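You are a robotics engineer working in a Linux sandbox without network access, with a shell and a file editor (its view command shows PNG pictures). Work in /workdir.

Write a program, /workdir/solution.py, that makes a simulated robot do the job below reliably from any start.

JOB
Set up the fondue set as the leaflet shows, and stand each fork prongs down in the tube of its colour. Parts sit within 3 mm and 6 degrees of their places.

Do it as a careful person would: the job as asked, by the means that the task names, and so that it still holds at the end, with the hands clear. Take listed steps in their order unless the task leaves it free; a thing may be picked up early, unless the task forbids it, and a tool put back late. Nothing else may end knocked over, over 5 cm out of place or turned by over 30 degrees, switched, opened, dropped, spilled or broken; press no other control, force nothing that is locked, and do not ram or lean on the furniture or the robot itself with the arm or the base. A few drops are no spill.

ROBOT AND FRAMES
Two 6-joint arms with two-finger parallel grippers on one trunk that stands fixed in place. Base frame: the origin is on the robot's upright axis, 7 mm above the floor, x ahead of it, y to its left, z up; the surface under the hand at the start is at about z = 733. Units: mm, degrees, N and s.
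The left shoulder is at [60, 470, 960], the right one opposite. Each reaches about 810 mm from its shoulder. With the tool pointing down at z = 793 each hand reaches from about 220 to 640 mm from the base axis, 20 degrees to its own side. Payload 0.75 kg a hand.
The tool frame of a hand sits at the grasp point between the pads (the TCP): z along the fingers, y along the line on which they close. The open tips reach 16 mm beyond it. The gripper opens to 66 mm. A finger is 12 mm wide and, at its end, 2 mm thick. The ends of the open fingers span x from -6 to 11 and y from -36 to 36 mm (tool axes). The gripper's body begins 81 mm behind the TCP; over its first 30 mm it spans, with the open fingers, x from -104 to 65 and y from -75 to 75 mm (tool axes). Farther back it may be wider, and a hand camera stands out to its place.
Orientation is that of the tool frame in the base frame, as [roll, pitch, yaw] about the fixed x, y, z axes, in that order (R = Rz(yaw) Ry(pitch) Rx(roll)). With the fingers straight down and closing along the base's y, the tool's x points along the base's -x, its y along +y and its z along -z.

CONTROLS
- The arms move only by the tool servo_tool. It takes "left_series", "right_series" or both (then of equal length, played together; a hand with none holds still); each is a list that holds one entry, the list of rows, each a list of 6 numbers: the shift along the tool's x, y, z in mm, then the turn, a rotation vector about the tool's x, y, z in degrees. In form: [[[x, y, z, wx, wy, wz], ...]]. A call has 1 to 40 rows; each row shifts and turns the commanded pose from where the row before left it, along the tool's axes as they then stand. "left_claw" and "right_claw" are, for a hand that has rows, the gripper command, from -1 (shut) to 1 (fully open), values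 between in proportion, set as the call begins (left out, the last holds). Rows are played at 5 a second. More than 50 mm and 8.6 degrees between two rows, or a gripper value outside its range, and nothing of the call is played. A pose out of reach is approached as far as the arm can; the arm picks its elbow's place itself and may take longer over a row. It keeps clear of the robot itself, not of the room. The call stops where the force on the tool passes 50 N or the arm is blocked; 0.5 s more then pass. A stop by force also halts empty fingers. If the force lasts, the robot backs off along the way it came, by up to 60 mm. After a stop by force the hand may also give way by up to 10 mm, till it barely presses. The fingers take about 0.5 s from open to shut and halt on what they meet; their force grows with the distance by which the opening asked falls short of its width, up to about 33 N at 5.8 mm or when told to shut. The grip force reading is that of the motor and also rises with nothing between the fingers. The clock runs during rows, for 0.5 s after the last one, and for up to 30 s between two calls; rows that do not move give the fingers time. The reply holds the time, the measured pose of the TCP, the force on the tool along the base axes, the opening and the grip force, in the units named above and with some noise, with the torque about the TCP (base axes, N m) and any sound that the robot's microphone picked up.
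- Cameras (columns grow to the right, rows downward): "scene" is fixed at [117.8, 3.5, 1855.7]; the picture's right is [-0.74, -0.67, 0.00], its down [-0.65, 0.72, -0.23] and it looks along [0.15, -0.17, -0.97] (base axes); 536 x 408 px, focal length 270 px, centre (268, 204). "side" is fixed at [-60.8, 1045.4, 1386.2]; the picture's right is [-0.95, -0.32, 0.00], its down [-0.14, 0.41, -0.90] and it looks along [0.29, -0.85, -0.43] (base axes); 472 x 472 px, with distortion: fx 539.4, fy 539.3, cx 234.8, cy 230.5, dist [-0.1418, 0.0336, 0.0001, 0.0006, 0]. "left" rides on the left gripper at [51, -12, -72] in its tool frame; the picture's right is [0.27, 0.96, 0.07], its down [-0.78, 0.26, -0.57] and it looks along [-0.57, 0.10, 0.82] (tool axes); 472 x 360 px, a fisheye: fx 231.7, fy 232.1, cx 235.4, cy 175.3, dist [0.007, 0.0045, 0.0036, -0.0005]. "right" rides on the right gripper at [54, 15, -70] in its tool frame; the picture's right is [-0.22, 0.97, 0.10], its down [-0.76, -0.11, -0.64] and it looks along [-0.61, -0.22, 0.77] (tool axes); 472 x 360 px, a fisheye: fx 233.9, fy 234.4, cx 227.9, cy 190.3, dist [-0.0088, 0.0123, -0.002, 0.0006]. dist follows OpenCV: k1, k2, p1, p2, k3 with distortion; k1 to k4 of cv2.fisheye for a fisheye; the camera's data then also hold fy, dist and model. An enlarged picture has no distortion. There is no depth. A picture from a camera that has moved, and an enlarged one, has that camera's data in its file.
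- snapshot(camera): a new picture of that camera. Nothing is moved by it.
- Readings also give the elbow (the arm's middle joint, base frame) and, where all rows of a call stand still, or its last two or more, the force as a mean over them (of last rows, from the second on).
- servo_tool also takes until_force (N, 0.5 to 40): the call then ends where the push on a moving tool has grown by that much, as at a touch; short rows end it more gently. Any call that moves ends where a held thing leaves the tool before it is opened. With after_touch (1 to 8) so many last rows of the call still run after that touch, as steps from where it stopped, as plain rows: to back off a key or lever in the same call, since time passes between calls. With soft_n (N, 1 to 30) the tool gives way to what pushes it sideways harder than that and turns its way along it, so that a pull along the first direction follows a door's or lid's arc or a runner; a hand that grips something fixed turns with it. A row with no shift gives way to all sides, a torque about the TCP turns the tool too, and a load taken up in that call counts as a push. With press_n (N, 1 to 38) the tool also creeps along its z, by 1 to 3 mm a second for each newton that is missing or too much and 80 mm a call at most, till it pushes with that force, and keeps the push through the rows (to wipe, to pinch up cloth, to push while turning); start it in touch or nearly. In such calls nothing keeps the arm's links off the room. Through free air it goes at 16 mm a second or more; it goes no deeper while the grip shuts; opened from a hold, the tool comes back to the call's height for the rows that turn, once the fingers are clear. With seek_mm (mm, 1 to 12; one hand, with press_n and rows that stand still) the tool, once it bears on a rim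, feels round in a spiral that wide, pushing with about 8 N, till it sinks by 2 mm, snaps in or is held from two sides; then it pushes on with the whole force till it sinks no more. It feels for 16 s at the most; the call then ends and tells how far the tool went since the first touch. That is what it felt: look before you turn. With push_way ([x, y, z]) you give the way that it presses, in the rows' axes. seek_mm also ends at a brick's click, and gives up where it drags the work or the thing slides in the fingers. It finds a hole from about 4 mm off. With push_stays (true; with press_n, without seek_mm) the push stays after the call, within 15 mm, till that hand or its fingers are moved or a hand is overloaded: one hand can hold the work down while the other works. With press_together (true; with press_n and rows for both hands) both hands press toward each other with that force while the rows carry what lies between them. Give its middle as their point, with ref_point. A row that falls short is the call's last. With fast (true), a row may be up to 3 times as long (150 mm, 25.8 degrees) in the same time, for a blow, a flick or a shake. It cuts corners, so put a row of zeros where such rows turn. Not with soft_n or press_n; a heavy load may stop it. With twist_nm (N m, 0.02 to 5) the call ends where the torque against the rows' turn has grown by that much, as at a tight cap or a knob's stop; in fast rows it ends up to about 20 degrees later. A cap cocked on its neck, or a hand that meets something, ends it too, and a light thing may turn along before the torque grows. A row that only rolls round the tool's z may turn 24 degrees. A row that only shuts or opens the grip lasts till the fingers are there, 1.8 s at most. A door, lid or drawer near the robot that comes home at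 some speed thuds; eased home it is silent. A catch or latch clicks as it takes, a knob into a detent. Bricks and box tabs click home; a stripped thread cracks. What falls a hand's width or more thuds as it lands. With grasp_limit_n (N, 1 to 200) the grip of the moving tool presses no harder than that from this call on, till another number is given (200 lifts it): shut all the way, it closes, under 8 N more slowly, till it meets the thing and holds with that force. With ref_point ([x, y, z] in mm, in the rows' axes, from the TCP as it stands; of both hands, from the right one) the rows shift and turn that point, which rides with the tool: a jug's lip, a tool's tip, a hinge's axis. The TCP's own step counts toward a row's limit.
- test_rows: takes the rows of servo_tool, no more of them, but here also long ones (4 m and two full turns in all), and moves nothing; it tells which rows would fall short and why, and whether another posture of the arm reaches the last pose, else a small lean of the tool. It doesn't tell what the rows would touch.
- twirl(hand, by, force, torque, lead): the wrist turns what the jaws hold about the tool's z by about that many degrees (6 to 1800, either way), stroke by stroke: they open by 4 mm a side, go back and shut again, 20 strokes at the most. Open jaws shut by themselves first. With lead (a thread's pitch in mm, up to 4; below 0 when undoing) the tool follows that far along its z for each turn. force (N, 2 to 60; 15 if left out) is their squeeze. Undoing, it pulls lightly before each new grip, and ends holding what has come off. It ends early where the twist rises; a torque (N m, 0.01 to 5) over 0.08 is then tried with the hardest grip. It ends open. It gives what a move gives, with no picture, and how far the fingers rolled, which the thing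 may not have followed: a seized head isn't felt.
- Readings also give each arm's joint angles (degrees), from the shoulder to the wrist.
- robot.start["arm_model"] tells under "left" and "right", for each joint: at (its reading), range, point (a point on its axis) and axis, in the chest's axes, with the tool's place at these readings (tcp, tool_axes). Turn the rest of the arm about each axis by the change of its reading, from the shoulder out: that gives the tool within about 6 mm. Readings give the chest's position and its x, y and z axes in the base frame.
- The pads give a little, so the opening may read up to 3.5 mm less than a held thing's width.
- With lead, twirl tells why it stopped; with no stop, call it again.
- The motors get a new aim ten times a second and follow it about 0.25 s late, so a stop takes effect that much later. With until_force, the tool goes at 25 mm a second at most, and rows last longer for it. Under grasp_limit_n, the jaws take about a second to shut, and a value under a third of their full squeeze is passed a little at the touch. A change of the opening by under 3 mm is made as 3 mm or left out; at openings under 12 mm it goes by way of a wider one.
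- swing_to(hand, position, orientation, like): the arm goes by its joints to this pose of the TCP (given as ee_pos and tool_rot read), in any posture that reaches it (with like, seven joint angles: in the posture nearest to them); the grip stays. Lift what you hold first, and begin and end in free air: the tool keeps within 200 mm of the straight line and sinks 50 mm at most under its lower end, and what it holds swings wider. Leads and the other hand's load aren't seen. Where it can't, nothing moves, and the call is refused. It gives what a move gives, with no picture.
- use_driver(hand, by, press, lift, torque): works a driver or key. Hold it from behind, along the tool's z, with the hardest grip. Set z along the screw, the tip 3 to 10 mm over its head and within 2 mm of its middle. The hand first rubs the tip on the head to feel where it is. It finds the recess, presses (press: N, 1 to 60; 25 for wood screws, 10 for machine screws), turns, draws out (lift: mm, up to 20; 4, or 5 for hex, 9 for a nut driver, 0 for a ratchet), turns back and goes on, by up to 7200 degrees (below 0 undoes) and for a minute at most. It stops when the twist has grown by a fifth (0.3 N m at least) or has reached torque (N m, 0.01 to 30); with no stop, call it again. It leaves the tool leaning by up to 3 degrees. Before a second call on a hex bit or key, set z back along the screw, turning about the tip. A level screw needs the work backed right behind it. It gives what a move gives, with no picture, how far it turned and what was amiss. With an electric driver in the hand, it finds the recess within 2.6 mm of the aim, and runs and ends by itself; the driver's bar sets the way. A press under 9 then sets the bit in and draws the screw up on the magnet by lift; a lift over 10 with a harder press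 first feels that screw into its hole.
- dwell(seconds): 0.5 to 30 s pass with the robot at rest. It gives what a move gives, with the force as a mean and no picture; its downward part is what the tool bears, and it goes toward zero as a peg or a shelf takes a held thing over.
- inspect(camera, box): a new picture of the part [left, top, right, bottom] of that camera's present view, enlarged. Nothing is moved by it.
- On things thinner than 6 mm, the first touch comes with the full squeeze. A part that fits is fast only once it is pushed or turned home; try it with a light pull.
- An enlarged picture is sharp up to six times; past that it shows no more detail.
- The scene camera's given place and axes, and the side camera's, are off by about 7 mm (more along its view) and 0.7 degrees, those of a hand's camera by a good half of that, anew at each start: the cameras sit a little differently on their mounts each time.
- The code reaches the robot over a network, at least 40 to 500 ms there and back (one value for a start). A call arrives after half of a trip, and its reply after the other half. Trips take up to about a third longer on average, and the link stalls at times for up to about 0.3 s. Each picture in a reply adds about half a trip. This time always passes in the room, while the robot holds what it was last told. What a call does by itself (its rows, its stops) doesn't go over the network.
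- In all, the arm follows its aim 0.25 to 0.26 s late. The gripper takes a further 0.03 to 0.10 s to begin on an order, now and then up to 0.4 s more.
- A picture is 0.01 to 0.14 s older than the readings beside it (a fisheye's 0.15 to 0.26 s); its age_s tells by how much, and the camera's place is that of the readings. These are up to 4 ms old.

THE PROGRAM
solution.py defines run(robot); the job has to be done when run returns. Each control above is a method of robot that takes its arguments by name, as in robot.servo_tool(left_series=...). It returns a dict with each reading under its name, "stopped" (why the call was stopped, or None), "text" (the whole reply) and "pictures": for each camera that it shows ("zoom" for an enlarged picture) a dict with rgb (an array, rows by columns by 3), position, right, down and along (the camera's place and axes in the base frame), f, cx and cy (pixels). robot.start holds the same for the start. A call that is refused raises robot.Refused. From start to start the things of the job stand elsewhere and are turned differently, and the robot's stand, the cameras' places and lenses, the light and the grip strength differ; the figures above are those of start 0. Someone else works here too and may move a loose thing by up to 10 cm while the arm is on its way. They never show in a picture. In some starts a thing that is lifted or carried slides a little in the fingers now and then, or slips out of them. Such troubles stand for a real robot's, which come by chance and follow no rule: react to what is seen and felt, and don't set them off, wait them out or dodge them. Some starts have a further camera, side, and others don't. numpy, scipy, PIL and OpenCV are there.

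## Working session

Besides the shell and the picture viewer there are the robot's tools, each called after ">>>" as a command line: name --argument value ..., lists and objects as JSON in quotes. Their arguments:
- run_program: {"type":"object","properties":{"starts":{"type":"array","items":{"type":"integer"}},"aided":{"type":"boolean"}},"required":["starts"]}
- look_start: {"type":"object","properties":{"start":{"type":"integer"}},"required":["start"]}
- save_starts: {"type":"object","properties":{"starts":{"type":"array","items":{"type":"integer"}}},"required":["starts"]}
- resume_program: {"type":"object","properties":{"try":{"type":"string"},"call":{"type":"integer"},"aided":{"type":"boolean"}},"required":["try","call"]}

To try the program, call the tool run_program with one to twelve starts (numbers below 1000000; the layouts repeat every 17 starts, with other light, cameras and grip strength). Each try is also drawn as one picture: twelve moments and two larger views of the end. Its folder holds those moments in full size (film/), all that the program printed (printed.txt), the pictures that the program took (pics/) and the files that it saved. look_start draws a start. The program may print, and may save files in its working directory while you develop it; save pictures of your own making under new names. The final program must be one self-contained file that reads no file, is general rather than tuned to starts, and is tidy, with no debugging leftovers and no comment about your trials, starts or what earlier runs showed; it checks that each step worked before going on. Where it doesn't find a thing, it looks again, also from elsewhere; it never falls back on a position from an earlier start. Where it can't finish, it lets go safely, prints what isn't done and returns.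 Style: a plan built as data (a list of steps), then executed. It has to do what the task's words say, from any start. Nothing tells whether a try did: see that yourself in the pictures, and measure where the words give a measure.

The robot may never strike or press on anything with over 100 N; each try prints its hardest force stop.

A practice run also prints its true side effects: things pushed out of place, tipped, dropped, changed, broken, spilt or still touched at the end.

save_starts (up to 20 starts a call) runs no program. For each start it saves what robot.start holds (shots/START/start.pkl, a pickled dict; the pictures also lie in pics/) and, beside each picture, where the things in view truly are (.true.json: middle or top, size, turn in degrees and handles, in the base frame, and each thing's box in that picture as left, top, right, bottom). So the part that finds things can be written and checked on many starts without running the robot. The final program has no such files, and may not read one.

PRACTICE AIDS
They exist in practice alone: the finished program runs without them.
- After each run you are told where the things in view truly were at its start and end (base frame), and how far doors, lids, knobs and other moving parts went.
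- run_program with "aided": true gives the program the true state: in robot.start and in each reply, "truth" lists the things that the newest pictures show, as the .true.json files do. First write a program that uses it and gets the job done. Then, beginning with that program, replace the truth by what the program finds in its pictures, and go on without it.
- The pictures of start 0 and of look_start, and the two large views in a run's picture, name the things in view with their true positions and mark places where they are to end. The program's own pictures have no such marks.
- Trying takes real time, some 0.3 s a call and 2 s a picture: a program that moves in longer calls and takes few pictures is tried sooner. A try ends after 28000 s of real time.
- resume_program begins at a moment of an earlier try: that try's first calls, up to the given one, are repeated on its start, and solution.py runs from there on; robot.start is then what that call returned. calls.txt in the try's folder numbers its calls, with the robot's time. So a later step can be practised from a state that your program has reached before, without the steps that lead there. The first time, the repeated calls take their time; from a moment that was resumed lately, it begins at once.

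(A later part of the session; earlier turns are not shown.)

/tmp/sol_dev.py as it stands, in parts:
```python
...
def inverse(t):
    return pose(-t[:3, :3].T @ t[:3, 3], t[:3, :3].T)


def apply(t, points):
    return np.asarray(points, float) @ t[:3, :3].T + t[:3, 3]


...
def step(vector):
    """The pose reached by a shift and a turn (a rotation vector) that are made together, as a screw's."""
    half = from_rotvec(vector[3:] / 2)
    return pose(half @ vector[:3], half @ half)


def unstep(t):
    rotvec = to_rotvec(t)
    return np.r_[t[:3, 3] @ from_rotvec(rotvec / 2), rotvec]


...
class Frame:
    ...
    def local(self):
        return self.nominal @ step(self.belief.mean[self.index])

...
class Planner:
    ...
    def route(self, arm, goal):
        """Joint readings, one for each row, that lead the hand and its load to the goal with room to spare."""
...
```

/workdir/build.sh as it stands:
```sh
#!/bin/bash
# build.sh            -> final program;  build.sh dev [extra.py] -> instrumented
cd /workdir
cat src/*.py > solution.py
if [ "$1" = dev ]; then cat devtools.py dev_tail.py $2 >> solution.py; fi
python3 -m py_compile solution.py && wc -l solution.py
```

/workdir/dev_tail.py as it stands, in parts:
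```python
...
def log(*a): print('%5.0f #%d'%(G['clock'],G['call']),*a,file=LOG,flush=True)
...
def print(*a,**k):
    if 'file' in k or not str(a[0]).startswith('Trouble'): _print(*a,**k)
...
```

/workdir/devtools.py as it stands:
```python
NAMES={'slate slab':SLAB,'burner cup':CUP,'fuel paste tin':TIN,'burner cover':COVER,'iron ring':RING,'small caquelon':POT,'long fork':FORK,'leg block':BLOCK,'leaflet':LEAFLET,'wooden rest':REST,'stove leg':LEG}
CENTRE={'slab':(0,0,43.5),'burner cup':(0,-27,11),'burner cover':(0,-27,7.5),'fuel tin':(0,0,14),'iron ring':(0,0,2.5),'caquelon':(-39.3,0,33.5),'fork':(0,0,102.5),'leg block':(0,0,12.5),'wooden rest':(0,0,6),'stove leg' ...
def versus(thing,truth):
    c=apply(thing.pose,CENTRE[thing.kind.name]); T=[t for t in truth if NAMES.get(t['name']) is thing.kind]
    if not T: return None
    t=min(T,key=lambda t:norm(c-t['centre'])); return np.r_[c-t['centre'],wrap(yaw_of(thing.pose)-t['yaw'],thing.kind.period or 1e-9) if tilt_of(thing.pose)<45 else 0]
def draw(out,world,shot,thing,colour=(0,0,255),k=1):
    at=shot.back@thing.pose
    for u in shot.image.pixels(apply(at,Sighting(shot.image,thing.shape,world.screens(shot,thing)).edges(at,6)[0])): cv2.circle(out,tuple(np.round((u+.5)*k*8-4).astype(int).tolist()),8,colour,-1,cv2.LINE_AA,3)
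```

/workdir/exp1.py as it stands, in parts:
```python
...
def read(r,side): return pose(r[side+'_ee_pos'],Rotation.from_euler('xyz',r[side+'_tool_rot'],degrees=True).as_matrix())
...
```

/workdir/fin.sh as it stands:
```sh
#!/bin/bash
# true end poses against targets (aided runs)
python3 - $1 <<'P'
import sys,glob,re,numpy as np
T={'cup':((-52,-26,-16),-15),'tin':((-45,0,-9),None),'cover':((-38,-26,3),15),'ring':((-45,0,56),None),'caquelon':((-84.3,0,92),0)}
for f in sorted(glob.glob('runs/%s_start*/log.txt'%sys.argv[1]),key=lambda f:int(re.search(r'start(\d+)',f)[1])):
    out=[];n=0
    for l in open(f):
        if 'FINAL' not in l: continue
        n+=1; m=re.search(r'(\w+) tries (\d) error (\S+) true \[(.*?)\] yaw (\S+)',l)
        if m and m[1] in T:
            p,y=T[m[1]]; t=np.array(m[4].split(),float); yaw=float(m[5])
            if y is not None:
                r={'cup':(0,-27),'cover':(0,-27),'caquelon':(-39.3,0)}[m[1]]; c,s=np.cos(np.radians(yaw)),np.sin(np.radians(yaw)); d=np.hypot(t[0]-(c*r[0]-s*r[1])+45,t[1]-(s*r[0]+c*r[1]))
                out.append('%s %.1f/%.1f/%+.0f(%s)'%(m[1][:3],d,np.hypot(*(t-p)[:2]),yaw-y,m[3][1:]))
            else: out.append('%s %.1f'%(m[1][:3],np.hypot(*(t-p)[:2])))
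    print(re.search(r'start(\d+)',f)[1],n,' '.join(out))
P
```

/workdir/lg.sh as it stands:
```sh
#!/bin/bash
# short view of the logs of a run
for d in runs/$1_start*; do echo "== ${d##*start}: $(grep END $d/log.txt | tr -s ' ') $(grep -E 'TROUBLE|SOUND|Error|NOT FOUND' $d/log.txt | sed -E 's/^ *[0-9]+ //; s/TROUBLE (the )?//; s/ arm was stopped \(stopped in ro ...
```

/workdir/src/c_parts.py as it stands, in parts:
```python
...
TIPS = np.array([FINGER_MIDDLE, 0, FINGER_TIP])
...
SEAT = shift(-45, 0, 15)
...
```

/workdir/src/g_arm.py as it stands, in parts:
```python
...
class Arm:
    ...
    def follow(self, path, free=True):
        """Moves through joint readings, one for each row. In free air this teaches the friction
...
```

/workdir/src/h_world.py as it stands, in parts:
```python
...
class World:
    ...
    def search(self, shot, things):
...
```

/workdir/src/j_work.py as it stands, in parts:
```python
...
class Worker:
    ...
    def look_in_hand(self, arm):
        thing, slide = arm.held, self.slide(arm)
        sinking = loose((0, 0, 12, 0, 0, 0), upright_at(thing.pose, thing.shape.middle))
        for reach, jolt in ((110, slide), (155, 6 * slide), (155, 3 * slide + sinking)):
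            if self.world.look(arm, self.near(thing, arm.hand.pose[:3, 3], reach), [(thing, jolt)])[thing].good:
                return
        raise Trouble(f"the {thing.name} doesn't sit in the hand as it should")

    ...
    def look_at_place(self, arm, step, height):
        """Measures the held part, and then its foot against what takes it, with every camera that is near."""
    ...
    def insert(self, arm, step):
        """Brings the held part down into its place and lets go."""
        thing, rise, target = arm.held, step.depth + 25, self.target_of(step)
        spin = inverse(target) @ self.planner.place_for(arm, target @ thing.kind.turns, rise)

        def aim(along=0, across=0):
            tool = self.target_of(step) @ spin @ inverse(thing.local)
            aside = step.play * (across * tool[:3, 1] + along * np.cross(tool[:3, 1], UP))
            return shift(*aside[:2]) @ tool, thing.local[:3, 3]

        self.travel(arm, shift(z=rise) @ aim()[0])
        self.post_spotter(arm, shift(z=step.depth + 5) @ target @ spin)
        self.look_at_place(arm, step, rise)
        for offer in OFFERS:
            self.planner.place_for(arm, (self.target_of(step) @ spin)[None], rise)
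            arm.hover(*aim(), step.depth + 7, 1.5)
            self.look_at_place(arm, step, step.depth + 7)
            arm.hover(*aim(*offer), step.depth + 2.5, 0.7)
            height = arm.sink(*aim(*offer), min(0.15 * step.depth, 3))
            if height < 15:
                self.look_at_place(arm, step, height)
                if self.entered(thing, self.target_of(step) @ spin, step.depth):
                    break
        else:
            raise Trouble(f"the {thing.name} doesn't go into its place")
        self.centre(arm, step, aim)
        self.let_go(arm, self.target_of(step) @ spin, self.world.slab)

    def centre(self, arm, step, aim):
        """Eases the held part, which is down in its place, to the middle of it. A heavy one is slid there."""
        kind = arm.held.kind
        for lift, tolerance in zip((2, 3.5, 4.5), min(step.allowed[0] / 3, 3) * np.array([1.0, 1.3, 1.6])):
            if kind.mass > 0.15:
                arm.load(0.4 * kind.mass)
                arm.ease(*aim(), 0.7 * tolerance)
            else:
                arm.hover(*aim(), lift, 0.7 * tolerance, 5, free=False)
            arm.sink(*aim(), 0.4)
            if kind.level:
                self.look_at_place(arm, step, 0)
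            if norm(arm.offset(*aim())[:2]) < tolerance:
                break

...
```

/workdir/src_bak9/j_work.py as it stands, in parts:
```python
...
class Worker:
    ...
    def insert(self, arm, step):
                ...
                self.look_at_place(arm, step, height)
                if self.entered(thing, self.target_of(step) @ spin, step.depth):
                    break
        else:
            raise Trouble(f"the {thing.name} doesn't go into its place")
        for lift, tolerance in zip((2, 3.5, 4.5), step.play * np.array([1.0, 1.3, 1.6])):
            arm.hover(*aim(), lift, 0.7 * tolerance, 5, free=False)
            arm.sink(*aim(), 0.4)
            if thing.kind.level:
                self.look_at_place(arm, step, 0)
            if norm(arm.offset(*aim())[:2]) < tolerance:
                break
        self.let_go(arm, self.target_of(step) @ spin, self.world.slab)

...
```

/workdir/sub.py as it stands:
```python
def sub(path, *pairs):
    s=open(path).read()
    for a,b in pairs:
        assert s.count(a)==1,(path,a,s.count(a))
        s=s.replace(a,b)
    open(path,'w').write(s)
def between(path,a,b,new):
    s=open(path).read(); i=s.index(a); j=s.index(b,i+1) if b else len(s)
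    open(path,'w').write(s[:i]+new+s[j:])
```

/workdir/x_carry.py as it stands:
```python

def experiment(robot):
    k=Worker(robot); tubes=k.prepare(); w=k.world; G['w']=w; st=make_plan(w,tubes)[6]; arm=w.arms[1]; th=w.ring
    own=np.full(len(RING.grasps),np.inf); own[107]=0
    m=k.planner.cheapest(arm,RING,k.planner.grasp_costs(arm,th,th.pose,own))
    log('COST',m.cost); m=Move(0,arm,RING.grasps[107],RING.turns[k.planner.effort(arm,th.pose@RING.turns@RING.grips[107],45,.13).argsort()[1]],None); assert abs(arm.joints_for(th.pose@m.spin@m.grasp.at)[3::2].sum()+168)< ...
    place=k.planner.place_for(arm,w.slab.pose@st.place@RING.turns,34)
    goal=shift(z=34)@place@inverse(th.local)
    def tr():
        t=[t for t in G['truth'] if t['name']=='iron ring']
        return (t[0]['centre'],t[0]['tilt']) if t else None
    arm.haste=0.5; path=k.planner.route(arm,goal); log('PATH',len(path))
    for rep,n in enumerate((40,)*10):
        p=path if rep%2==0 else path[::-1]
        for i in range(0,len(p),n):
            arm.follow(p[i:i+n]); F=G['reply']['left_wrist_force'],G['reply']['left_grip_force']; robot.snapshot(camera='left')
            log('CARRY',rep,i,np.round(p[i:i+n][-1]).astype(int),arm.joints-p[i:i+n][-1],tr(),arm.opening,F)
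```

```bash
cd /workdir && python3 - <<'E'
s=open('x_carry.py').read()
s=s[:s.index("    arm.haste")]+'''    path=k.planner.route(arm,goal); log('PATH',len(path))
    def note(tag):
        k.look_in_hand(arm); d=unstep(m.grasp.at@inverse(m.grasp.at)); L=inverse(th.local); t=apply(L,TIPS); up=th.local[:3,2]
        log('SEAT',tag,'%.1f/%.1f/%.1f'%(t[2],np.degrees(np.arcsin(up[1])),np.degrees(np.arctan2(up[0],-up[2]))))
    for i in range(8): note('d'); robot.dwell(seconds=30)
    for rep in range(10):
        p=path if rep%2==0 else path[::-1]
        for i in range(0,len(p),40): note('m'); arm.follow(p[i:i+40])
'''
open('x_carry2.py','w').write(s)
E
./build.sh dev x_carry2.py; cat > cy2.sh <<'E'
for d in runs/$1_start*; do grep -E "grip 0|STOPPED|TROUBLE" $d/log.txt | tr -s ' ' | cut -c1-80 | tr '\n' ';'; grep SEAT $d/log.txt | awk '{printf "%s%s ",$4,$5}'; echo; done
E
```

```text
2642 solution.py
```

>>> run_program --starts '[66,83]' --aided true

```text
start 66: the program ran to its end; ended at 449 s after 136 calls; force stops 0; side effects: none; picture: runs/052_start66/film.png
truly, at the start (base frame, mm): slate slab middle [555.0, -44.0, 776.0], turned -91.0 degrees; burner cup middle [342.0, 144.0, 743.0], turned 178.0 degrees; fuel paste tin middle [376.0, -204.0, 746.0], turned 168.0 degrees; burner cover middle [417.0, -18.0, 740.0], turned 172.0 degrees; stove leg middle [404.0, -339.0, 782.0], turned 23.0 degrees; stove leg middle [407.0, -381.0, 782.0], turned 87.0 degrees; stove leg middle [409.0, -422.0, 782.0], turned 108.0 degrees; iron ring middle [571.0, 290.0, 747.0], turned 135.0 degrees; small caquelon middle [603.0, -342.0, 766.0], turned -116.0 degrees; long fork middle [278.0, 357.0, 739.0], turned 98.0 degrees; long fork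 middle [430.0, 370.0, 739.0], turned 89.0 degrees; long fork middle [390.0, 303.0, 739.0], turned 100.0 degrees; long fork middle [359.0, 326.0, 739.0], turned 99.0 degrees; leg block middle [407.0, -381.0, 745.0], turned -87.0 degrees; wooden rest middle [572.0, 286.0, 738.0], turned -46.0 degrees
truly, at the end (base frame, mm): slate slab middle [555.0, -44.0, 776.0], turned -91.0 degrees; burner cup middle [342.0, 144.0, 743.0], turned 178.0 degrees; fuel paste tin middle [376.0, -204.0, 746.0], turned 168.0 degrees; burner cover middle [417.0, -18.0, 740.0], turned 172.0 degrees; stove leg middle [404.0, -339.0, 782.0], turned 23.0 degrees; stove leg middle [407.0, -381.0, 782.0], turned 87.0 degrees; stove leg middle [409.0, -422.0, 782.0], turned 108.0 degrees; iron ring middle [466.0, 355.0, 743.0], turned -14.0 degrees; small caquelon middle [603.0, -342.0, 766.0], turned -116.0 degrees; long fork middle [278.0, 357.0, 739.0], turned 98.0 degrees; long fork middle [423.0, 372.0, 739.0], turned 13.0 degrees; long fork middle [390.0, 303.0, 739.0], turned 100.0 degrees; long fork middle [359.0, 326.0, 739.0], turned 99.0 degrees; wooden rest middle [710.0, 149.0, 738.0], turned -25.0 degrees
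ach'})")
<run_path>.Trouble: the left arm was stopped (stopped in row 15 (left hand): the held thing left the tool; the commanded pose is now the measured one)

start 83: the program ran to its end; ended at 769 s after 229 calls; force stops 0; side effects: fondue ring is still touched; picture: runs/052_start83/film.png
truly, at the start (base frame, mm): slate slab middle [555.0, -43.0, 776.0], turned -91.0 degrees; burner cup middle [342.0, 144.0, 743.0], turned 178.0 degrees; fuel paste tin middle [376.0, -203.0, 746.0], turned 168.0 degrees; burner cover middle [417.0, -18.0, 740.0], turned 172.0 degrees; stove leg middle [405.0, -338.0, 782.0], turned 23.0 degrees; stove leg middle [407.0, -380.0, 782.0], turned 87.0 degrees; stove leg middle [409.0, -422.0, 782.0], turned 108.0 degrees; iron ring middle [570.0, 290.0, 747.0], turned 135.0 degrees; small caquelon middle [603.0, -341.0, 766.0], turned -116.0 degrees; long fork middle [278.0, 357.0, 739.0], turned 98.0 degrees; long fork middle [429.0, 370.0, 739.0], turned 89.0 degrees; long fork middle [390.0, 303.0, 739.0], turned 100.0 degrees; long fork middle [359.0, 326.0, 739.0], turned 99.0 degrees; leg block middle [407.0, -380.0, 745.0], turned -87.0 degrees; wooden rest middle [572.0, 286.0, 738.0], turned -46.0 degrees
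truly, at the end (base frame, mm): slate slab middle [555.0, -43.0, 776.0], turned -91.0 degrees; burner cup middle [342.0, 144.0, 743.0], turned 178.0 degrees; fuel paste tin middle [376.0, -203.0, 746.0], turned 168.0 degrees; burner cover middle [417.0, -18.0, 740.0], turned 172.0 degrees; stove leg middle [405.0, -338.0, 782.0], turned 23.0 degrees; stove leg middle [407.0, -380.0, 782.0], turned 87.0 degrees; stove leg middle [409.0, -422.0, 782.0], turned 108.0 degrees; iron ring middle [570.0, 293.0, 781.0], turned 136.0 degrees; small caquelon middle [603.0, -341.0, 766.0], turned -116.0 degrees; long fork middle [278.0, 357.0, 739.0], turned 98.0 degrees; long fork middle [429.0, 370.0, 739.0], turned 89.0 degrees; long fork middle [390.0, 303.0, 739.0], turned 100.0 degrees; long fork middle [359.0, 326.0, 739.0], turned 99.0 degrees; wooden rest middle [572.0, 286.0, 738.0], turned -46.0 degrees; pepper mill middle [833.0, 641.0, 822.0], turned -98.0 degrees
```

```bash
cd /workdir && bash cy2.sh 052
```

```text
 118 #73 grip 0 -> 26.0 24.3; 448 #135 STOPPED [5.8, -2.4, 1.3] [24.4, 55.5, 0.0, 50.3, 2.9, 109.0, 12.0] 0.0; 449 #136 TROUBLE the left arm was stopped (stopped in row 15 (left hand): the h;d-1.6/1.4/36.4 d-1.3/1.5/36.0 d-1.2/1.6/36.0 d-1.3/1.8/36.0 d-1.2/1.9/36.0 d-1.2/2.0/35.9 d-1.2/2.1/35.9 d-1.2/2.2/35.9 m-1.2/2.3/35.9 m-1.2/2.4/35.9 m-1.3/2.4/35.9 m-1.3/2.5/35.9 m-1.3/2.6/35.9 m-1.4/2.7/35.9 m-1.4/2.7/35.9 m-1.4/2.7/35.9 
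 155 #72 grip 0 -> 25.7 32.5;d-1.7/-0.0/38.1 d-1.7/0.1/38.1 d-1.7/0.2/38.1 d-1.7/0.2/38.1 d-1.7/0.4/38.1 d-1.7/0.4/38.1 d-1.7/0.6/38.1 d-1.7/0.7/38.1 m-1.7/0.7/38.1 m-1.7/0.8/38.1 m0.5/3.1/38.1 m0.5/3.1/38.1 m0.5/3.1/38.1 m0.5/3.1/38.1 m0.5/3.1/38.1 m0.5/3.1/38.1 m0.5/3.1/38.1 m0.5/3.2/38.1 m0.7/3.1/38.1 m0.6/3.2/38.1 m0.6/3.2/38.1 m2.7/5.0/38.2 m2.6/5.0/38.2 m2.6/5.0/38.2 m2.7/5.0/38.2 m2.7/5.0/38.2 m2.7/5.0/38.2 m2.7/5.0/38.2 m2.9/5.0/38.2 m2.7/5.0/38.3 m2.8/5.0/38.3 m2.8/5.0/38.3 m2.8/5.0/38.3 m2.8/5.0/38.3 m2.8/5.0/38.3 m2.8/5.0/38.3 m2.8/5.1/38.3 m2.9/5.1/38.3 
```

```bash
cd /workdir && cat > t_cn.py <<'E'
import glob,re,sys,collections,numpy as np
R=collections.defaultdict(list)
for f in sorted(sum((glob.glob('runs/%s_start*/log.txt'%r) for r in sys.argv[1:]),[])):
    k=None;cur=None
    for l in open(f):
        if 'MOVE ' in l and 'survey' not in l: k='fork' if 'fork' in l else 'leg' if 'leg' in l else None
        m=re.search(r'entered True (\S+) (\S+)',l)
        if m and k: cur=[float(m[1]),float(m[2]),0]; R[k].append(cur)
        elif cur and 'creep' in l: cur[2]+=1
        elif ' grip ' in l: cur=None
for k,v in R.items():
    v=np.array(v); print(k,len(v),np.percentile(v,[10,50,90,100],axis=0).T.round(1).tolist())
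E
python3 t_cn.py 045
```

```text
leg 36 [[1.0, 2.8, 4.3, 5.8], [0.4, 1.0, 2.6, 3.3], [1.0, 2.0, 4.5, 9.0]]
fork 44 [[1.0, 2.9, 4.0, 4.8], [0.3, 1.2, 2.6, 3.0], [1.0, 1.0, 2.7, 3.0]]
```

```bash
cd /workdir && for r in 041 042 045; do ./fin.sh $r | grep -o -E "cov [^ ]+" | cut -c5- | tr '\n' ' '; echo; done; for r in 041 042; do ./fin.sh $r | grep -o -E "cup [^ ]+" | cut -c5- | tr '\n' ' '; echo; done
```

```text
1.3/1.3/+0(.28) 0.2/0.2/+0(.18) 0.2/0.3/+0(.25) 0.1/0.6/-1(.19) 0.4/0.6/+1(.20) 0.9/0.9/+0(.15) 1.5/1.4/+0(.26) 0.9/1.5/+2(.41) 
2.2/2.2/+0(.59) 1.0/0.9/+0(.18) 1.3/1.7/+1(.33) 0.8/0.9/+0(.33) 1.6/1.7/+0(.36) 2.1/2.1/+0(.65) 2.0/1.9/+0(.76) 0.7/1.1/+1(.24) 1.1/1.1/+0(.38) 1.2/1.4/+1(.26) 2.3/2.2/+0(.51) 0.5/0.6/+0(.22) 
0.6/0.2/-1(.30) 1.1/1.0/+0(.29) 1.9/1.5/+1(.44) 2.2/2.1/+0(.59) 0.9/0.8/+0(.43) 1.1/1.0/+1(.14) 0.9/0.9/+0(.21) 1.3/1.4/+0(.54) 1.6/1.6/+0(.27) 1.2/1.1/+0(.29) 1.0/1.1/+0(.54) 0.8/0.8/+0(.35) 
0.8/0.7/+0(.17) 0.8/0.7/-1(.32) 0.7/0.8/+0(.19) 0.5/0.5/+0(.22) 0.5/0.5/-2(.27) 1.4/1.3/+0(.22) 0.7/0.6/+0(.16) 1.4/1.4/+0(.16) 
0.7/0.2/-2(.19) 0.8/0.8/+0(.12) 1.4/1.7/+1(.19) 0.2/1.1/-2(.51) 1.1/1.5/-1(.41) 1.0/1.1/+0(.26) 0.9/0.9/+0(.33) 1.0/1.0/+0(.17) 0.6/0.5/+0(.33) 0.7/1.4/+2(.37) 1.5/1.4/+0(.23) 0.5/0.5/+0(.12) 
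```

```bash
cd /workdir && python3 - <<'E'
from sub import sub
sub('src/j_work.py',
("min(0.15 * step.depth, 3))","0.15 * step.depth if thing.kind.level else 0.8)"),
("        self.centre(arm, step, aim)\n","        if thing.kind.level:\n            self.centre(arm, step, aim)\n"),
("            if kind.level:\n                self.look_at_place(arm, step, 0)\n","            self.look_at_place(arm, step, 0)\n"))
E
diff -r src src_bak13; ./build.sh dev
```

```text
diff -r src/j_work.py src_bak13/j_work.py
329c329
<             height = arm.sink(*aim(*offer), 0.15 * step.depth if thing.kind.level else 0.8)
---
>             height = arm.sink(*aim(*offer), min(0.15 * step.depth, 3))
336,337c336
<         if thing.kind.level:
<             self.centre(arm, step, aim)
---
>         self.centre(arm, step, aim)
350c349,350
<             self.look_at_place(arm, step, 0)
---
>             if kind.level:
>                 self.look_at_place(arm, step, 0)
2623 solution.py
```

>>> run_program --starts '[70,71,72,73,74,75,76,77,78,79,80,81]' --aided true

```text
start 70: the program ran to its end; ended at 1601 s after 955 calls; force stops 0; side effects: none; picture: runs/053_start70/film.png
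truly, at the start (base frame, mm): slate slab middle [560.0, -86.0, 777.0], turned -77.0 degrees; burner cup middle [345.0, -143.0, 744.0], turned -177.0 degrees; fuel paste tin middle [405.0, -233.0, 747.0], turned -73.0 degrees; burner cover middle [353.0, 48.0, 741.0], turned -29.0 degrees; stove leg middle [435.0, -406.0, 783.0], turned -150.0 degrees; stove leg middle [425.0, -447.0, 783.0], turned -45.0 degrees; stove leg middle [415.0, -487.0, 783.0], turned 27.0 degrees; iron ring middle [544.0, 169.0, 748.0], turned -54.0 degrees; small caquelon middle [642.0, -370.0, 767.0], turned -102.0 degrees; long fork middle [326.0, 221.0, 739.0], turned 84.0 degrees; long fork middle [281.0, 134.0, 739.0], turned 90.0 degrees; long fork middle [374.0, 223.0, 739.0], turned 96.0 degrees; long fork middle [441.0, 231.0, 739.0], turned 79.0 degrees; wooden rest middle [541.0, 173.0, 739.0], turned -89.0 degrees; leg block middle [425.0, -447.0, 746.0], turned -104.0 degrees
truly, at the end (base frame, mm): slate slab middle [560.0, -86.0, 777.0], turned -77.0 degrees; burner cup middle [523.0, -41.0, 761.0], turned -91.0 degrees; fuel paste tin middle [551.0, -42.0, 768.0], turned 2.0 degrees; burner cover middle [527.0, -54.0, 780.0], turned -63.0 degrees; stove leg middle [531.0, -105.0, 795.0], turned 177.0 degrees; stove leg middle [506.0, 7.0, 795.0], turned -63.0 degrees; stove leg middle [615.0, -27.0, 795.0], turned -37.0 degrees; iron ring middle [551.0, -42.0, 833.0], turned -78.0 degrees; small caquelon middle [542.0, -4.0, 869.0], turned -77.0 degrees; long fork middle [654.0, -182.0, 853.0], turned -104.0 degrees; long fork middle [525.0, -209.0, 853.0], turned -76.0 degrees; long fork middle [611.0, -190.0, 853.0], turned -90.0 degrees; long fork middle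 [568.0, -199.0, 853.0], turned -90.0 degrees
The fondue set is set up.

start 71: the program ran to its end; ended at 1512 s after 960 calls; force stops 0; side effects: none; picture: runs/053_start71/film.png
truly, at the start (base frame, mm): slate slab middle [547.0, -91.0, 776.0], turned 177.0 degrees; burner cup middle [296.0, -63.0, 743.0], turned 179.0 degrees; fuel paste tin middle [285.0, -183.0, 746.0], turned -112.0 degrees; burner cover middle [326.0, 72.0, 740.0], turned 14.0 degrees; stove leg middle [269.0, -297.0, 782.0], turned 29.0 degrees; stove leg middle [276.0, -338.0, 782.0], turned 55.0 degrees; stove leg middle [283.0, -379.0, 782.0], turned -73.0 degrees; iron ring middle [542.0, 241.0, 747.0], turned -71.0 degrees; small caquelon middle [504.0, -301.0, 766.0], turned -160.0 degrees; long fork middle [246.0, 277.0, 738.0], turned -93.0 degrees; long fork middle [316.0, 297.0, 738.0], turned 88.0 degrees; long fork middle [403.0, 296.0, 738.0], turned 83.0 degrees; long fork middle [349.0, 297.0, 738.0], turned -95.0 degrees; wooden rest middle [538.0, 238.0, 738.0], turned -92.0 degrees; leg block middle [276.0, -338.0, 745.0], turned -81.0 degrees
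truly, at the end (base frame, mm): slate slab middle [547.0, -91.0, 776.0], turned 177.0 degrees; burner cup middle [601.0, -67.0, 760.0], turned 161.0 degrees; fuel paste tin middle [592.0, -92.0, 767.0], turned 4.0 degrees; burner cover middle [587.0, -66.0, 779.0], turned -169.0 degrees; stove leg middle [651.0, -64.0, 794.0], turned 137.0 degrees; stove leg middle [537.0, -57.0, 794.0], turned 162.0 degrees; iron ring middle [592.0, -94.0, 832.0], turned -63.0 degrees; small caquelon middle [631.0, -95.0, 868.0], turned 177.0 degrees; long fork middle [435.0, -148.0, 852.0], turned -62.0 degrees; long fork middle [443.0, -20.0, 852.0], turned 69.0 degrees; long fork middle [432.0, -111.0, 852.0], turned 160.0 degrees; long fork middle [439.0, -67.0, 852.0], turned 176.0 degrees
The fondue set is set up.

start 72: the program ran to its end; ended at 1637 s after 971 calls; force stops 0; side effects: none; picture: runs/053_start72/film.png
truly, at the start (base frame, mm): slate slab middle [515.0, -206.0, 775.0], turned -113.0 degrees; burner cup middle [334.0, -193.0, 742.0], turned 149.0 degrees; fuel paste tin middle [317.0, -328.0, 745.0], turned 64.0 degrees; burner cover middle [349.0, -19.0, 739.0], turned -15.0 degrees; stove leg middle [300.0, -448.0, 781.0], turned -49.0 degrees; stove leg middle [292.0, -489.0, 781.0], turned -78.0 degrees; stove leg middle [285.0, -531.0, 781.0], turned -134.0 degrees; iron ring middle [561.0, 109.0, 746.0], turned 67.0 degrees; small caquelon middle [488.0, -586.0, 765.0], turned 29.0 degrees; long fork middle [483.0, 188.0, 737.0], turned -111.0 degrees; long fork middle [441.0, 163.0, 737.0], turned -110.0 degrees; long fork middle [382.0, 157.0, 737.0], turned -104.0 degrees; long fork middle [331.0, 144.0, 737.0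], turned -100.0 degrees; wooden rest middle [562.0, 105.0, 737.0], turned -124.0 degrees; leg block middle [292.0, -489.0, 744.0], turned -100.0 degrees
truly, at the end (base frame, mm): slate slab middle [515.0, -206.0, 775.0], turned -113.0 degrees; burner cup middle [512.0, -147.0, 759.0], turned -129.0 degrees; fuel paste tin middle [533.0, -164.0, 766.0], turned -19.0 degrees; burner cover middle [506.0, -161.0, 778.0], turned -98.0 degrees; stove leg middle [479.0, -204.0, 793.0], turned -148.0 degrees; stove leg middle [524.0, -99.0, 793.0], turned 154.0 degrees; stove leg middle [593.0, -190.0, 793.0], turned 167.0 degrees; iron ring middle [531.0, -165.0, 831.0], turned 7.0 degrees; small caquelon middle [546.0, -128.0, 867.0], turned -112.0 degrees; long fork middle [527.0, -332.0, 850.0], turned -96.0 degrees; long fork middle [413.0, -281.0, 851.0], turned 143.0 degrees; long fork middle [497.0, -320.0, 851.0], turned 130.0 degrees; long fork middle [450.0, -306.0, 851.0], turned -97.0 degrees; leg block middle [293.0, -489.0, 744.0], turned -101.0 degrees
The fondue set is set up.

start 73: the program ran to its end; ended at 1556 s after 1042 calls; force stops 0; side effects: none; picture: runs/053_start73/film.png
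truly, at the start (base frame, mm): slate slab middle [527.0, -100.0, 776.0], turned -85.0 degrees; burner cup middle [293.0, -116.0, 744.0], turned 173.0 degrees; fuel paste tin middle [357.0, -267.0, 747.0], turned -21.0 degrees; burner cover middle [324.0, 44.0, 740.0], turned 166.0 degrees; stove leg middle [356.0, -344.0, 782.0], turned -82.0 degrees; stove leg middle [327.0, -375.0, 782.0], turned -135.0 degrees; stove leg middle [299.0, -406.0, 782.0], turned -68.0 degrees; iron ring middle [562.0, 227.0, 747.0], turned -21.0 degrees; small caquelon middle [535.0, -415.0, 766.0], turned 102.0 degrees; long fork middle [428.0, 275.0, 739.0], turned -83.0 degrees; long fork middle [323.0, 244.0, 739.0], turned -100.0 degrees; long fork middle [369.0, 289.0, 739.0], turned -96.0 degrees; long fork middle [263.0, 251.0, 739.0], turned -107.0 degrees; leg block middle [327.0, -375.0, 745.0], turned -133.0 degrees; wooden rest middle [559.0, 224.0, 739.0], turned -62.0 degrees; leaflet middle [774.0, -24.0, 865.0], turned -93.0 degrees
truly, at the end (base frame, mm): slate slab middle [527.0, -100.0, 776.0], turned -85.0 degrees; burner cup middle [496.0, -51.0, 761.0], turned -100.0 degrees; fuel paste tin middle [524.0, -55.0, 768.0], turned 104.0 degrees; burner cover middle [498.0, -64.0, 779.0], turned -70.0 degrees; stove leg middle [494.0, -115.0, 794.0], turned 54.0 degrees; stove leg middle [485.0, -1.0, 794.0], turned -177.0 degrees; stove leg middle [589.0, -49.0, 794.0], turned -174.0 degrees; iron ring middle [522.0, -54.0, 832.0], turned -85.0 degrees; small caquelon middle [519.0, -16.0, 868.0], turned -85.0 degrees; long fork middle [606.0, -206.0, 852.0], turned -98.0 degrees; long fork middle [473.0, -214.0, 852.0], turned 137.0 degrees; long fork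 middle [553.0, -210.0, 852.0], turned -85.0 degrees; long fork middle [517.0, -210.0, 852.0], turned 140.0 degrees
The fondue set is set up.

start 74: the program ran to its end; ended at 2022 s after 1197 calls; force stops 0; side effects: none; picture: runs/053_start74/film.png
truly, at the start (base frame, mm): slate slab middle [547.0, -30.0, 781.0], turned -83.0 degrees; burner cup middle [344.0, -82.0, 749.0], turned 34.0 degrees; fuel paste tin middle [441.0, -241.0, 752.0], turned -77.0 degrees; burner cover middle [313.0, 98.0, 745.0], turned 12.0 degrees; stove leg middle [455.0, -372.0, 787.0], turned -111.0 degrees; stove leg middle [464.0, -413.0, 787.0], turned 32.0 degrees; stove leg middle [473.0, -454.0, 787.0], turned -16.0 degrees; iron ring middle [604.0, 241.0, 752.0], turned 108.0 degrees; small caquelon middle [628.0, -323.0, 771.0], turned -5.0 degrees; long fork middle [381.0, 231.0, 744.0], turned -90.0 degrees; long fork middle [338.0, 303.0, 744.0], turned 94.0 degrees; long fork middle [305.0, 322.0, 744.0], turned 93.0 degrees; long fork middle [438.0, 260.0, 744.0], turned -90.0 degrees; wooden rest middle [602.0, 244.0, 744.0], turned -94.0 degrees
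truly, at the end (base frame, mm): slate slab middle [548.0, -30.0, 781.0], turned -83.0 degrees; burner cup middle [516.0, 18.0, 766.0], turned -98.0 degrees; fuel paste tin middle [542.0, 14.0, 773.0], turned -12.0 degrees; burner cover middle [518.0, 4.0, 784.0], turned -68.0 degrees; stove leg middle [608.0, 22.0, 799.0], turned -72.0 degrees; stove leg middle [503.0, 67.0, 799.0], turned 131.0 degrees; stove leg middle [516.0, -47.0, 799.0], turned 100.0 degrees; iron ring middle [542.0, 14.0, 837.0], turned 36.0 degrees; small caquelon middle [539.0, 55.0, 873.0], turned -84.0 degrees; long fork middle [632.0, -131.0, 857.0], turned 173.0 degrees; long fork middle [497.0, -155.0, 857.0], turned -69.0 degrees; long fork middle [579.0, -144.0, 857.0], turned 156.0 degrees; long fork middle [542.0, -141.0, 857.0], turned 143.0 degrees
The fondue set is set up.

start 75: the program ran to its end; ended at 4209 s after 2502 calls; force stops 0; side effects: none; picture: runs/053_start75/film.png
truly, at the start (base frame, mm): slate slab middle [634.0, -161.0, 782.0], turned -107.0 degrees; burner cup middle [452.0, -151.0, 750.0], turned -100.0 degrees; fuel paste tin middle [441.0, -282.0, 753.0], turned -127.0 degrees; burner cover middle [443.0, -8.0, 746.0], turned 160.0 degrees; stove leg middle [404.0, -379.0, 788.0], turned -172.0 degrees; stove leg middle [421.0, -418.0, 788.0], turned -131.0 degrees; stove leg middle [438.0, -456.0, 788.0], turned -89.0 degrees; iron ring middle [656.0, 147.0, 753.0], turned 92.0 degrees; small caquelon middle [594.0, -505.0, 772.0], turned 93.0 degrees; long fork middle [456.0, 189.0, 745.0], turned -103.0 degrees; long fork middle [500.0, 160.0, 745.0], turned -94.0 degrees; long fork middle [534.0, 99.0, 745.0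], turned -92.0 degrees; long fork middle [412.0, 184.0, 745.0], turned -91.0 degrees; leg block middle [421.0, -418.0, 751.0], turned -67.0 degrees
truly, at the end (base frame, mm): slate slab middle [635.0, -160.0, 782.0], turned -107.0 degrees; burner cup middle [626.0, -102.0, 767.0], turned -122.0 degrees; fuel paste tin middle [649.0, -117.0, 774.0], turned -25.0 degrees; burner cover middle [622.0, -115.0, 785.0], turned -92.0 degrees; stove leg middle [712.0, -137.0, 800.0], turned -63.0 degrees; stove leg middle [634.0, -53.0, 800.0], turned -36.0 degrees; stove leg middle [600.0, -162.0, 800.0], turned -137.0 degrees; iron ring middle [386.0, -318.0, 757.0], turned 74.0 degrees; small caquelon middle [594.0, -505.0, 772.0], turned 93.0 degrees; long fork middle [669.0, -289.0, 858.0], turned -122.0 degrees; long fork middle [543.0, -245.0, 858.0], turned 130.0 degrees; long fork middle [622.0, -272.0, 858.0], turned 134.0 degrees; long fork middle [584.0, -257.0, 858.0], turned 132.0 degrees
Not done: set the iron ring on the legs; set the caquelon on the ring.

start 76: the program ran to its end; ended at 1851 s after 1078 calls; force stops 0; side effects: none; picture: runs/053_start76/film.png
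truly, at the start (base frame, mm): slate slab middle [553.0, -72.0, 778.0], turned -84.0 degrees; burner cup middle [324.0, -60.0, 746.0], turned -71.0 degrees; fuel paste tin middle [343.0, -275.0, 749.0], turned 35.0 degrees; burner cover middle [381.0, 43.0, 742.0], turned 24.0 degrees; stove leg middle [350.0, -390.0, 784.0], turned -95.0 degrees; stove leg middle [340.0, -431.0, 784.0], turned 130.0 degrees; stove leg middle [329.0, -471.0, 784.0], turned -102.0 degrees; iron ring middle [564.0, 224.0, 749.0], turned 83.0 degrees; small caquelon middle [600.0, -397.0, 768.0], turned -7.0 degrees; long fork middle [276.0, 312.0, 741.0], turned 97.0 degrees; long fork middle [322.0, 255.0, 741.0], turned 93.0 degrees; long fork middle [380.0, 244.0, 741.0], turned 86.0 degrees; long fork middle [433.0, 269.0, 741.0], turned 76.0 degrees; wooden rest middle [566.0, 219.0, 741.0], turned -112.0 degrees; leg block middle [340.0, -431.0, 747.0], turned -105.0 degrees
truly, at the end (base frame, mm): slate slab middle [553.0, -72.0, 778.0], turned -84.0 degrees; burner cup middle [521.0, -23.0, 763.0], turned -99.0 degrees; fuel paste tin middle [548.0, -27.0, 770.0], turned -124.0 degrees; burner cover middle [523.0, -38.0, 781.0], turned -69.0 degrees; stove leg middle [522.0, -88.0, 796.0], turned -154.0 degrees; stove leg middle [509.0, 26.0, 796.0], turned 4.0 degrees; stove leg middle [614.0, -20.0, 796.0], turned 158.0 degrees; iron ring middle [548.0, -27.0, 834.0], turned 156.0 degrees; small caquelon middle [545.0, 11.0, 870.0], turned -84.0 degrees; long fork middle [636.0, -177.0, 854.0], turned -110.0 degrees; long fork middle [505.0, -190.0, 854.0], turned -82.0 degrees; long fork middle [593.0, -182.0, 854.0], turned -100.0 degrees; long fork middle [540.0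, -186.0, 854.0], turned -83.0 degrees; leg block middle [339.0, -430.0, 747.0], turned -105.0 degrees
The fondue set is set up.

start 77: the program ran to its end; ended at 1769 s after 914 calls; force stops 0; side effects: none; picture: runs/053_start77/film.png
truly, at the start (base frame, mm): slate slab middle [534.0, -162.0, 774.0], turned -38.0 degrees; burner cup middle [326.0, -186.0, 742.0], turned 163.0 degrees; fuel paste tin middle [277.0, -350.0, 745.0], turned -77.0 degrees; burner cover middle [322.0, -28.0, 738.0], turned -7.0 degrees; stove leg middle [299.0, -434.0, 780.0], turned 160.0 degrees; stove leg middle [289.0, -475.0, 780.0], turned -79.0 degrees; stove leg middle [280.0, -516.0, 780.0], turned 171.0 degrees; iron ring middle [575.0, 72.0, 745.0], turned 78.0 degrees; small caquelon middle [549.0, -533.0, 764.0], turned 73.0 degrees; long fork middle [338.0, 198.0, 737.0], turned -82.0 degrees; long fork middle [424.0, 104.0, 737.0], turned 88.0 degrees; long fork middle [376.0, 202.0, 737.0], turned 100.0 degrees; long fork middle [273.0, 189.0, 737.0], turned -90.0 degrees; leg block middle [289.0, -475.0, 743.0], turned -103.0 degrees; wooden rest middle [572.0, 72.0, 737.0], turned -95.0 degrees
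truly, at the end (base frame, mm): slate slab middle [534.0, -161.0, 774.0], turned -38.0 degrees; burner cup middle [476.0, -150.0, 759.0], turned -52.0 degrees; fuel paste tin middle [498.0, -134.0, 766.0], turned 63.0 degrees; burner cover middle [488.0, -160.0, 777.0], turned -23.0 degrees; stove leg middle [433.0, -125.0, 792.0], turned 119.0 degrees; stove leg middle [524.0, -195.0, 792.0], turned 85.0 degrees; stove leg middle [539.0, -81.0, 792.0], turned 117.0 degrees; iron ring middle [499.0, -134.0, 830.0], turned -158.0 degrees; small caquelon middle [467.0, -109.0, 866.0], turned -38.0 degrees; long fork middle [667.0, -178.0, 850.0], turned -111.0 degrees; long fork middle [585.0, -284.0, 850.0], turned -97.0 degrees; long fork middle [640.0, -214.0, 850.0], turned -111.0 degrees; long fork middle [614.0, -247.0, 850.0], turned -100.0 degrees; leg block middle [287.0, -474.0, 743.0], turned -103.0 degrees
The fondue set is set up.

start 78: the program ran to its end; ended at 1724 s after 1123 calls; force stops 0; side effects: none; picture: runs/053_start78/film.png
truly, at the start (base frame, mm): slate slab middle [589.0, -117.0, 780.0], turned -91.0 degrees; burner cup middle [346.0, -156.0, 747.0], turned 173.0 degrees; fuel paste tin middle [451.0, -310.0, 750.0], turned -51.0 degrees; burner cover middle [358.0, -29.0, 744.0], turned 57.0 degrees; stove leg middle [467.0, -402.0, 786.0], turned -102.0 degrees; stove leg middle [468.0, -444.0, 786.0], turned 35.0 degrees; stove leg middle [469.0, -486.0, 786.0], turned 162.0 degrees; iron ring middle [623.0, 125.0, 751.0], turned 100.0 degrees; small caquelon middle [716.0, -427.0, 770.0], turned 2.0 degrees; long fork middle [424.0, 169.0, 742.0], turned -101.0 degrees; long fork middle [396.0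, 185.0, 742.0], turned -95.0 degrees; long fork middle [282.0, 171.0, 742.0], turned -87.0 degrees; long fork middle [333.0, 225.0, 742.0], turned -73.0 degrees; leg block middle [468.0, -444.0, 749.0], turned -89.0 degrees
truly, at the end (base frame, mm): slate slab middle [589.0, -117.0, 780.0], turned -91.0 degrees; burner cup middle [565.0, -64.0, 764.0], turned -106.0 degrees; fuel paste tin middle [591.0, -71.0, 771.0], turned -8.0 degrees; burner cover middle [565.0, -77.0, 783.0], turned -77.0 degrees; stove leg middle [656.0, -73.0, 798.0], turned -15.0 degrees; stove leg middle [559.0, -14.0, 798.0], turned 114.0 degrees; stove leg middle [556.0, -128.0, 798.0], turned -79.0 degrees; iron ring middle [589.0, -72.0, 836.0], turned 29.0 degrees; small caquelon middle [592.0, -32.0, 872.0], turned -92.0 degrees; long fork middle [658.0, -229.0, 856.0], turned 165.0 degrees; long fork middle [523.0, -226.0, 856.0], turned 134.0 degrees; long fork middle [614.0, -231.0, 856.0], turned -105.0 degrees; long fork middle [569.0, -229.0, 856.0], turned -90.0 degrees
The fondue set is set up.

start 79: the program ran to its end; ended at 1462 s after 1044 calls; force stops 0; side effects: none; picture: runs/053_start79/film.png
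truly, at the start (base frame, mm): slate slab middle [603.0, -80.0, 782.0], turned -89.0 degrees; burner cup middle [427.0, -173.0, 749.0], turned 102.0 degrees; fuel paste tin middle [283.0, -184.0, 752.0], turned -94.0 degrees; burner cover middle [373.0, -43.0, 746.0], turned -12.0 degrees; stove leg middle [371.0, -355.0, 788.0], turned -54.0 degrees; stove leg middle [389.0, -393.0, 788.0], turned 44.0 degrees; stove leg middle [408.0, -430.0, 788.0], turned 103.0 degrees; iron ring middle [548.0, 250.0, 753.0], turned -65.0 degrees; small caquelon middle [583.0, -382.0, 772.0], turned 50.0 degrees; long fork middle [366.0, 249.0, 744.0], turned -98.0 degrees; long fork middle [268.0, 284.0, 744.0], turned 96.0 degrees; long fork middle [309.0, 263.0, 744.0], turned -81.0 degrees; long fork middle [422.0, 274.0, 744.0], turned 93.0 degrees; leg block middle [389.0, -393.0, 751.0], turned -64.0 degrees; wooden rest middle [551.0, 253.0, 744.0], turned -85.0 degrees
truly, at the end (base frame, mm): slate slab middle [603.0, -80.0, 782.0], turned -89.0 degrees; burner cup middle [576.0, -28.0, 766.0], turned -105.0 degrees; fuel paste tin middle [603.0, -34.0, 773.0], turned 74.0 degrees; burner cover middle [576.0, -42.0, 785.0], turned -75.0 degrees; stove leg middle [668.0, -34.0, 800.0], turned 42.0 degrees; stove leg middle [568.0, 21.0, 800.0], turned 123.0 degrees; stove leg middle [570.0, -93.0, 800.0], turned -161.0 degrees; iron ring middle [602.0, -35.0, 838.0], turned -90.0 degrees; small caquelon middle [602.0, 5.0, 874.0], turned -89.0 degrees; long fork middle [674.0, -188.0, 858.0], turned 167.0 degrees; long fork middle [537.0, -196.0, 858.0], turned 150.0 degrees; long fork middle [630.0, -193.0, 858.0], turned -102.0 degrees; long fork middle [578.0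, -193.0, 858.0], turned -90.0 degrees
The fondue set is set up.

start 80: the program ran to its end; ended at 1700 s after 1147 calls; force stops 0; side effects: none; picture: runs/053_start80/film.png
truly, at the start (base frame, mm): slate slab middle [593.0, -117.0, 782.0], turned -89.0 degrees; burner cup middle [368.0, -137.0, 749.0], turned 144.0 degrees; fuel paste tin middle [352.0, -282.0, 752.0], turned 106.0 degrees; burner cover middle [357.0, 0.0, 746.0], turned -82.0 degrees; stove leg middle [389.0, -476.0, 788.0], turned -102.0 degrees; stove leg middle [363.0, -509.0, 788.0], turned -85.0 degrees; stove leg middle [336.0, -542.0, 788.0], turned -9.0 degrees; iron ring middle [547.0, 158.0, 753.0], turned 125.0 degrees; small caquelon middle [565.0, -406.0, 772.0], turned -179.0 degrees; long fork middle [360.0, 208.0, 744.0], turned -94.0 degrees; long fork middle [407.0, 202.0, 744.0], turned -89.0 degrees; long fork middle [325.0, 198.0, 744.0], turned -89.0 degrees; long fork middle [445.0, 208.0, 744.0], turned -93.0 degrees; wooden rest middle [547.0, 160.0, 744.0], turned -78.0 degrees; leg block middle [363.0, -509.0, 751.0], turned -128.0 degrees
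truly, at the end (base frame, mm): slate slab middle [593.0, -117.0, 782.0], turned -89.0 degrees; burner cup middle [566.0, -66.0, 766.0], turned -104.0 degrees; fuel paste tin middle [592.0, -73.0, 773.0], turned -102.0 degrees; burner cover middle [565.0, -80.0, 785.0], turned -74.0 degrees; stove leg middle [560.0, -130.0, 800.0], turned -134.0 degrees; stove leg middle [558.0, -15.0, 800.0], turned -136.0 degrees; stove leg middle [658.0, -71.0, 800.0], turned -29.0 degrees; iron ring middle [593.0, -72.0, 838.0], turned 151.0 degrees; small caquelon middle [592.0, -32.0, 874.0], turned -89.0 degrees; long fork middle [666.0, -229.0, 858.0], turned -117.0 degrees; long fork middle [533.0, -227.0, 858.0], turned 137.0 degrees; long fork middle [622.0, -229.0, 858.0], turned -101.0 degrees; long fork middle [573.0, -236.0, 858.0], turned -88.0 degrees; leg block middle [360.0, -509.0, 751.0], turned -128.0 degrees
The fondue set is set up.

start 81: the program ran to its end; ended at 1814 s after 1037 calls; force stops 0; side effects: none; picture: runs/053_start81/film.png
truly, at the start (base frame, mm): slate slab middle [582.0, -120.0, 777.0], turned -106.0 degrees; burner cup middle [412.0, -115.0, 745.0], turned 169.0 degrees; fuel paste tin middle [368.0, -243.0, 748.0], turned -42.0 degrees; burner cover middle [393.0, 47.0, 741.0], turned -18.0 degrees; stove leg middle [395.0, -330.0, 783.0], turned 54.0 degrees; stove leg middle [396.0, -372.0, 783.0], turned -57.0 degrees; stove leg middle [397.0, -414.0, 783.0], turned -91.0 degrees; iron ring middle [646.0, 162.0, 748.0], turned -82.0 degrees; small caquelon middle [557.0, -469.0, 767.0], turned 16.0 degrees; long fork middle [406.0, 301.0, 740.0], turned -105.0 degrees; long fork middle [529.0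, 265.0, 740.0], turned 86.0 degrees; long fork middle [473.0, 239.0, 740.0], turned 77.0 degrees; long fork middle [362.0, 266.0, 740.0], turned -94.0 degrees; leg block middle [396.0, -372.0, 746.0], turned -89.0 degrees; wooden rest middle [644.0, 161.0, 740.0], turned -93.0 degrees
truly, at the end (base frame, mm): slate slab middle [583.0, -120.0, 777.0], turned -106.0 degrees; burner cup middle [573.0, -63.0, 762.0], turned -120.0 degrees; fuel paste tin middle [597.0, -76.0, 769.0], turned 17.0 degrees; burner cover middle [570.0, -75.0, 780.0], turned -91.0 degrees; stove leg middle [659.0, -95.0, 795.0], turned 156.0 degrees; stove leg middle [580.0, -13.0, 795.0], turned 18.0 degrees; stove leg middle [548.0, -123.0, 795.0], turned 12.0 degrees; iron ring middle [596.0, -77.0, 833.0], turned -106.0 degrees; small caquelon middle [608.0, -39.0, 869.0], turned -107.0 degrees; long fork middle [614.0, -247.0, 853.0], turned -91.0 degrees; long fork middle [485.0, -205.0, 853.0], turned 133.0 degrees; long fork middle [576.0, -231.0, 853.0], turned 132.0 degrees; long fork middle [526.0, -221.0, 853.0], turned -93.0 degrees
The fondue set is set up.
```

```bash
cd /workdir && ./lg.sh 053; ./fin.sh 053
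```

```text
== 70:  1596 #955 END real 1727 
     offers+0
== 71:  1508 #960 END real 1566 #159 fuel tin isn't where it was;
   cup* 0.1/0.7;   offers+0
== 72:  1632 #971 END real 1734 
    gre 0.51  offers+0
== 73:  1555 #1042 END real 1715 #192 left stop 9 slip;#564 caquelon isn't where it was;
    tin 0.51  offers+0
== 74:  2016 #1197 END real 2135 #105 burner cup isn't where it was;
   rest 3.5/0.6;  caq 0.72 caq 0.69 caq 0.71  offers+2
== 75:  4200 #2502 END real 4367 #888 iron ring doesn't go into its place;#1196 iron ring doesn't go into its place;#1490 iron ring doesn't go into its place;#1749 iron ring doesn't go into its place;#2027 iron ring doesn't go into its place;#2033 right stop 5 slip;#2069 fingers don't get down to the iron ring;
   cup* 0.0/1.3; rest 5.1/0.5; cove* 2.1/0.2;  cov 0.82  offers+60
== 76:  1845 #1078 END real 1934 #586 caquelon isn't where it was;
     offers+0
== 77:  1764 #914 END real 1871 #168 burner cover isn't where it was;
    cov 0.47  offers+0
== 78:  1720 #1123 END real 1867 
     offers+3
== 79:  1461 #1044 END real 1673 
     offers+1
== 80:  1698 #1147 END real 1919 
    caq 0.46  offers+12
== 81:  1808 #1037 END real 1831 
   cup* 0.2/0.8; bloc 3.5/2.5;  cov 0.48  offers+0
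70 12 cup 0.7/0.2/+1(.23) tin 1.1 cov 1.2/1.2/-1(.31) rin 1.1 caq 1.0/1.0/+0(.06)
71 12 cup 0.9/1.1/-1(.22) tin 1.4 cov 0.9/1.3/-1(.45) rin 0.6 caq 0.4/0.4/+0(.17)
72 12 cup 0.7/1.1/-1(.40) tin 0.7 cov 0.2/0.1/+0(.40) rin 1.6 caq 1.3/1.9/+1(.28)
73 12 cup 0.7/0.8/+0(.21) tin 0.9 cov 0.5/0.4/+0(.15) rin 1.6 caq 0.6/0.6/+0(.30)
74 12 cup 0.5/0.5/+0(.14) tin 0.8 cov 0.8/0.7/+0(.19) rin 0.8 caq 1.4/1.8/-1(.72)
75 10 cup 0.9/0.9/+0(.30) tin 0.8 cov 1.3/1.3/+0(.42)
76 12 cup 0.6/0.7/+0(.27) tin 0.4 cov 1.1/1.1/+0(.23) rin 0.4 caq 1.1/1.1/+0(.18)
77 12 cup 1.3/1.1/+1(.29) tin 0.9 cov 1.8/1.9/+0(.47) rin 0.9 caq 0.6/0.6/+0(.30)
78 12 cup 1.3/1.3/+0(.32) tin 1.6 cov 1.9/2.1/-1(.42) rin 0.8 caq 1.1/1.7/-1(.39)
79 12 cup 0.2/0.5/-1(.31) tin 1.3 cov 0.1/0.6/-1(.14) rin 0.2 caq 0.9/0.9/+0(.40)
80 12 cup 0.5/0.5/+0(.26) tin 1.0 cov 1.3/1.4/+0(.18) rin 0.8 caq 0.9/0.9/+0(.45)
81 12 cup 1.0/0.7/+1(.27) tin 1.8 cov 2.1/2.0/+0(.48) rin 0.6 caq 1.1/1.8/-1(.40)
```

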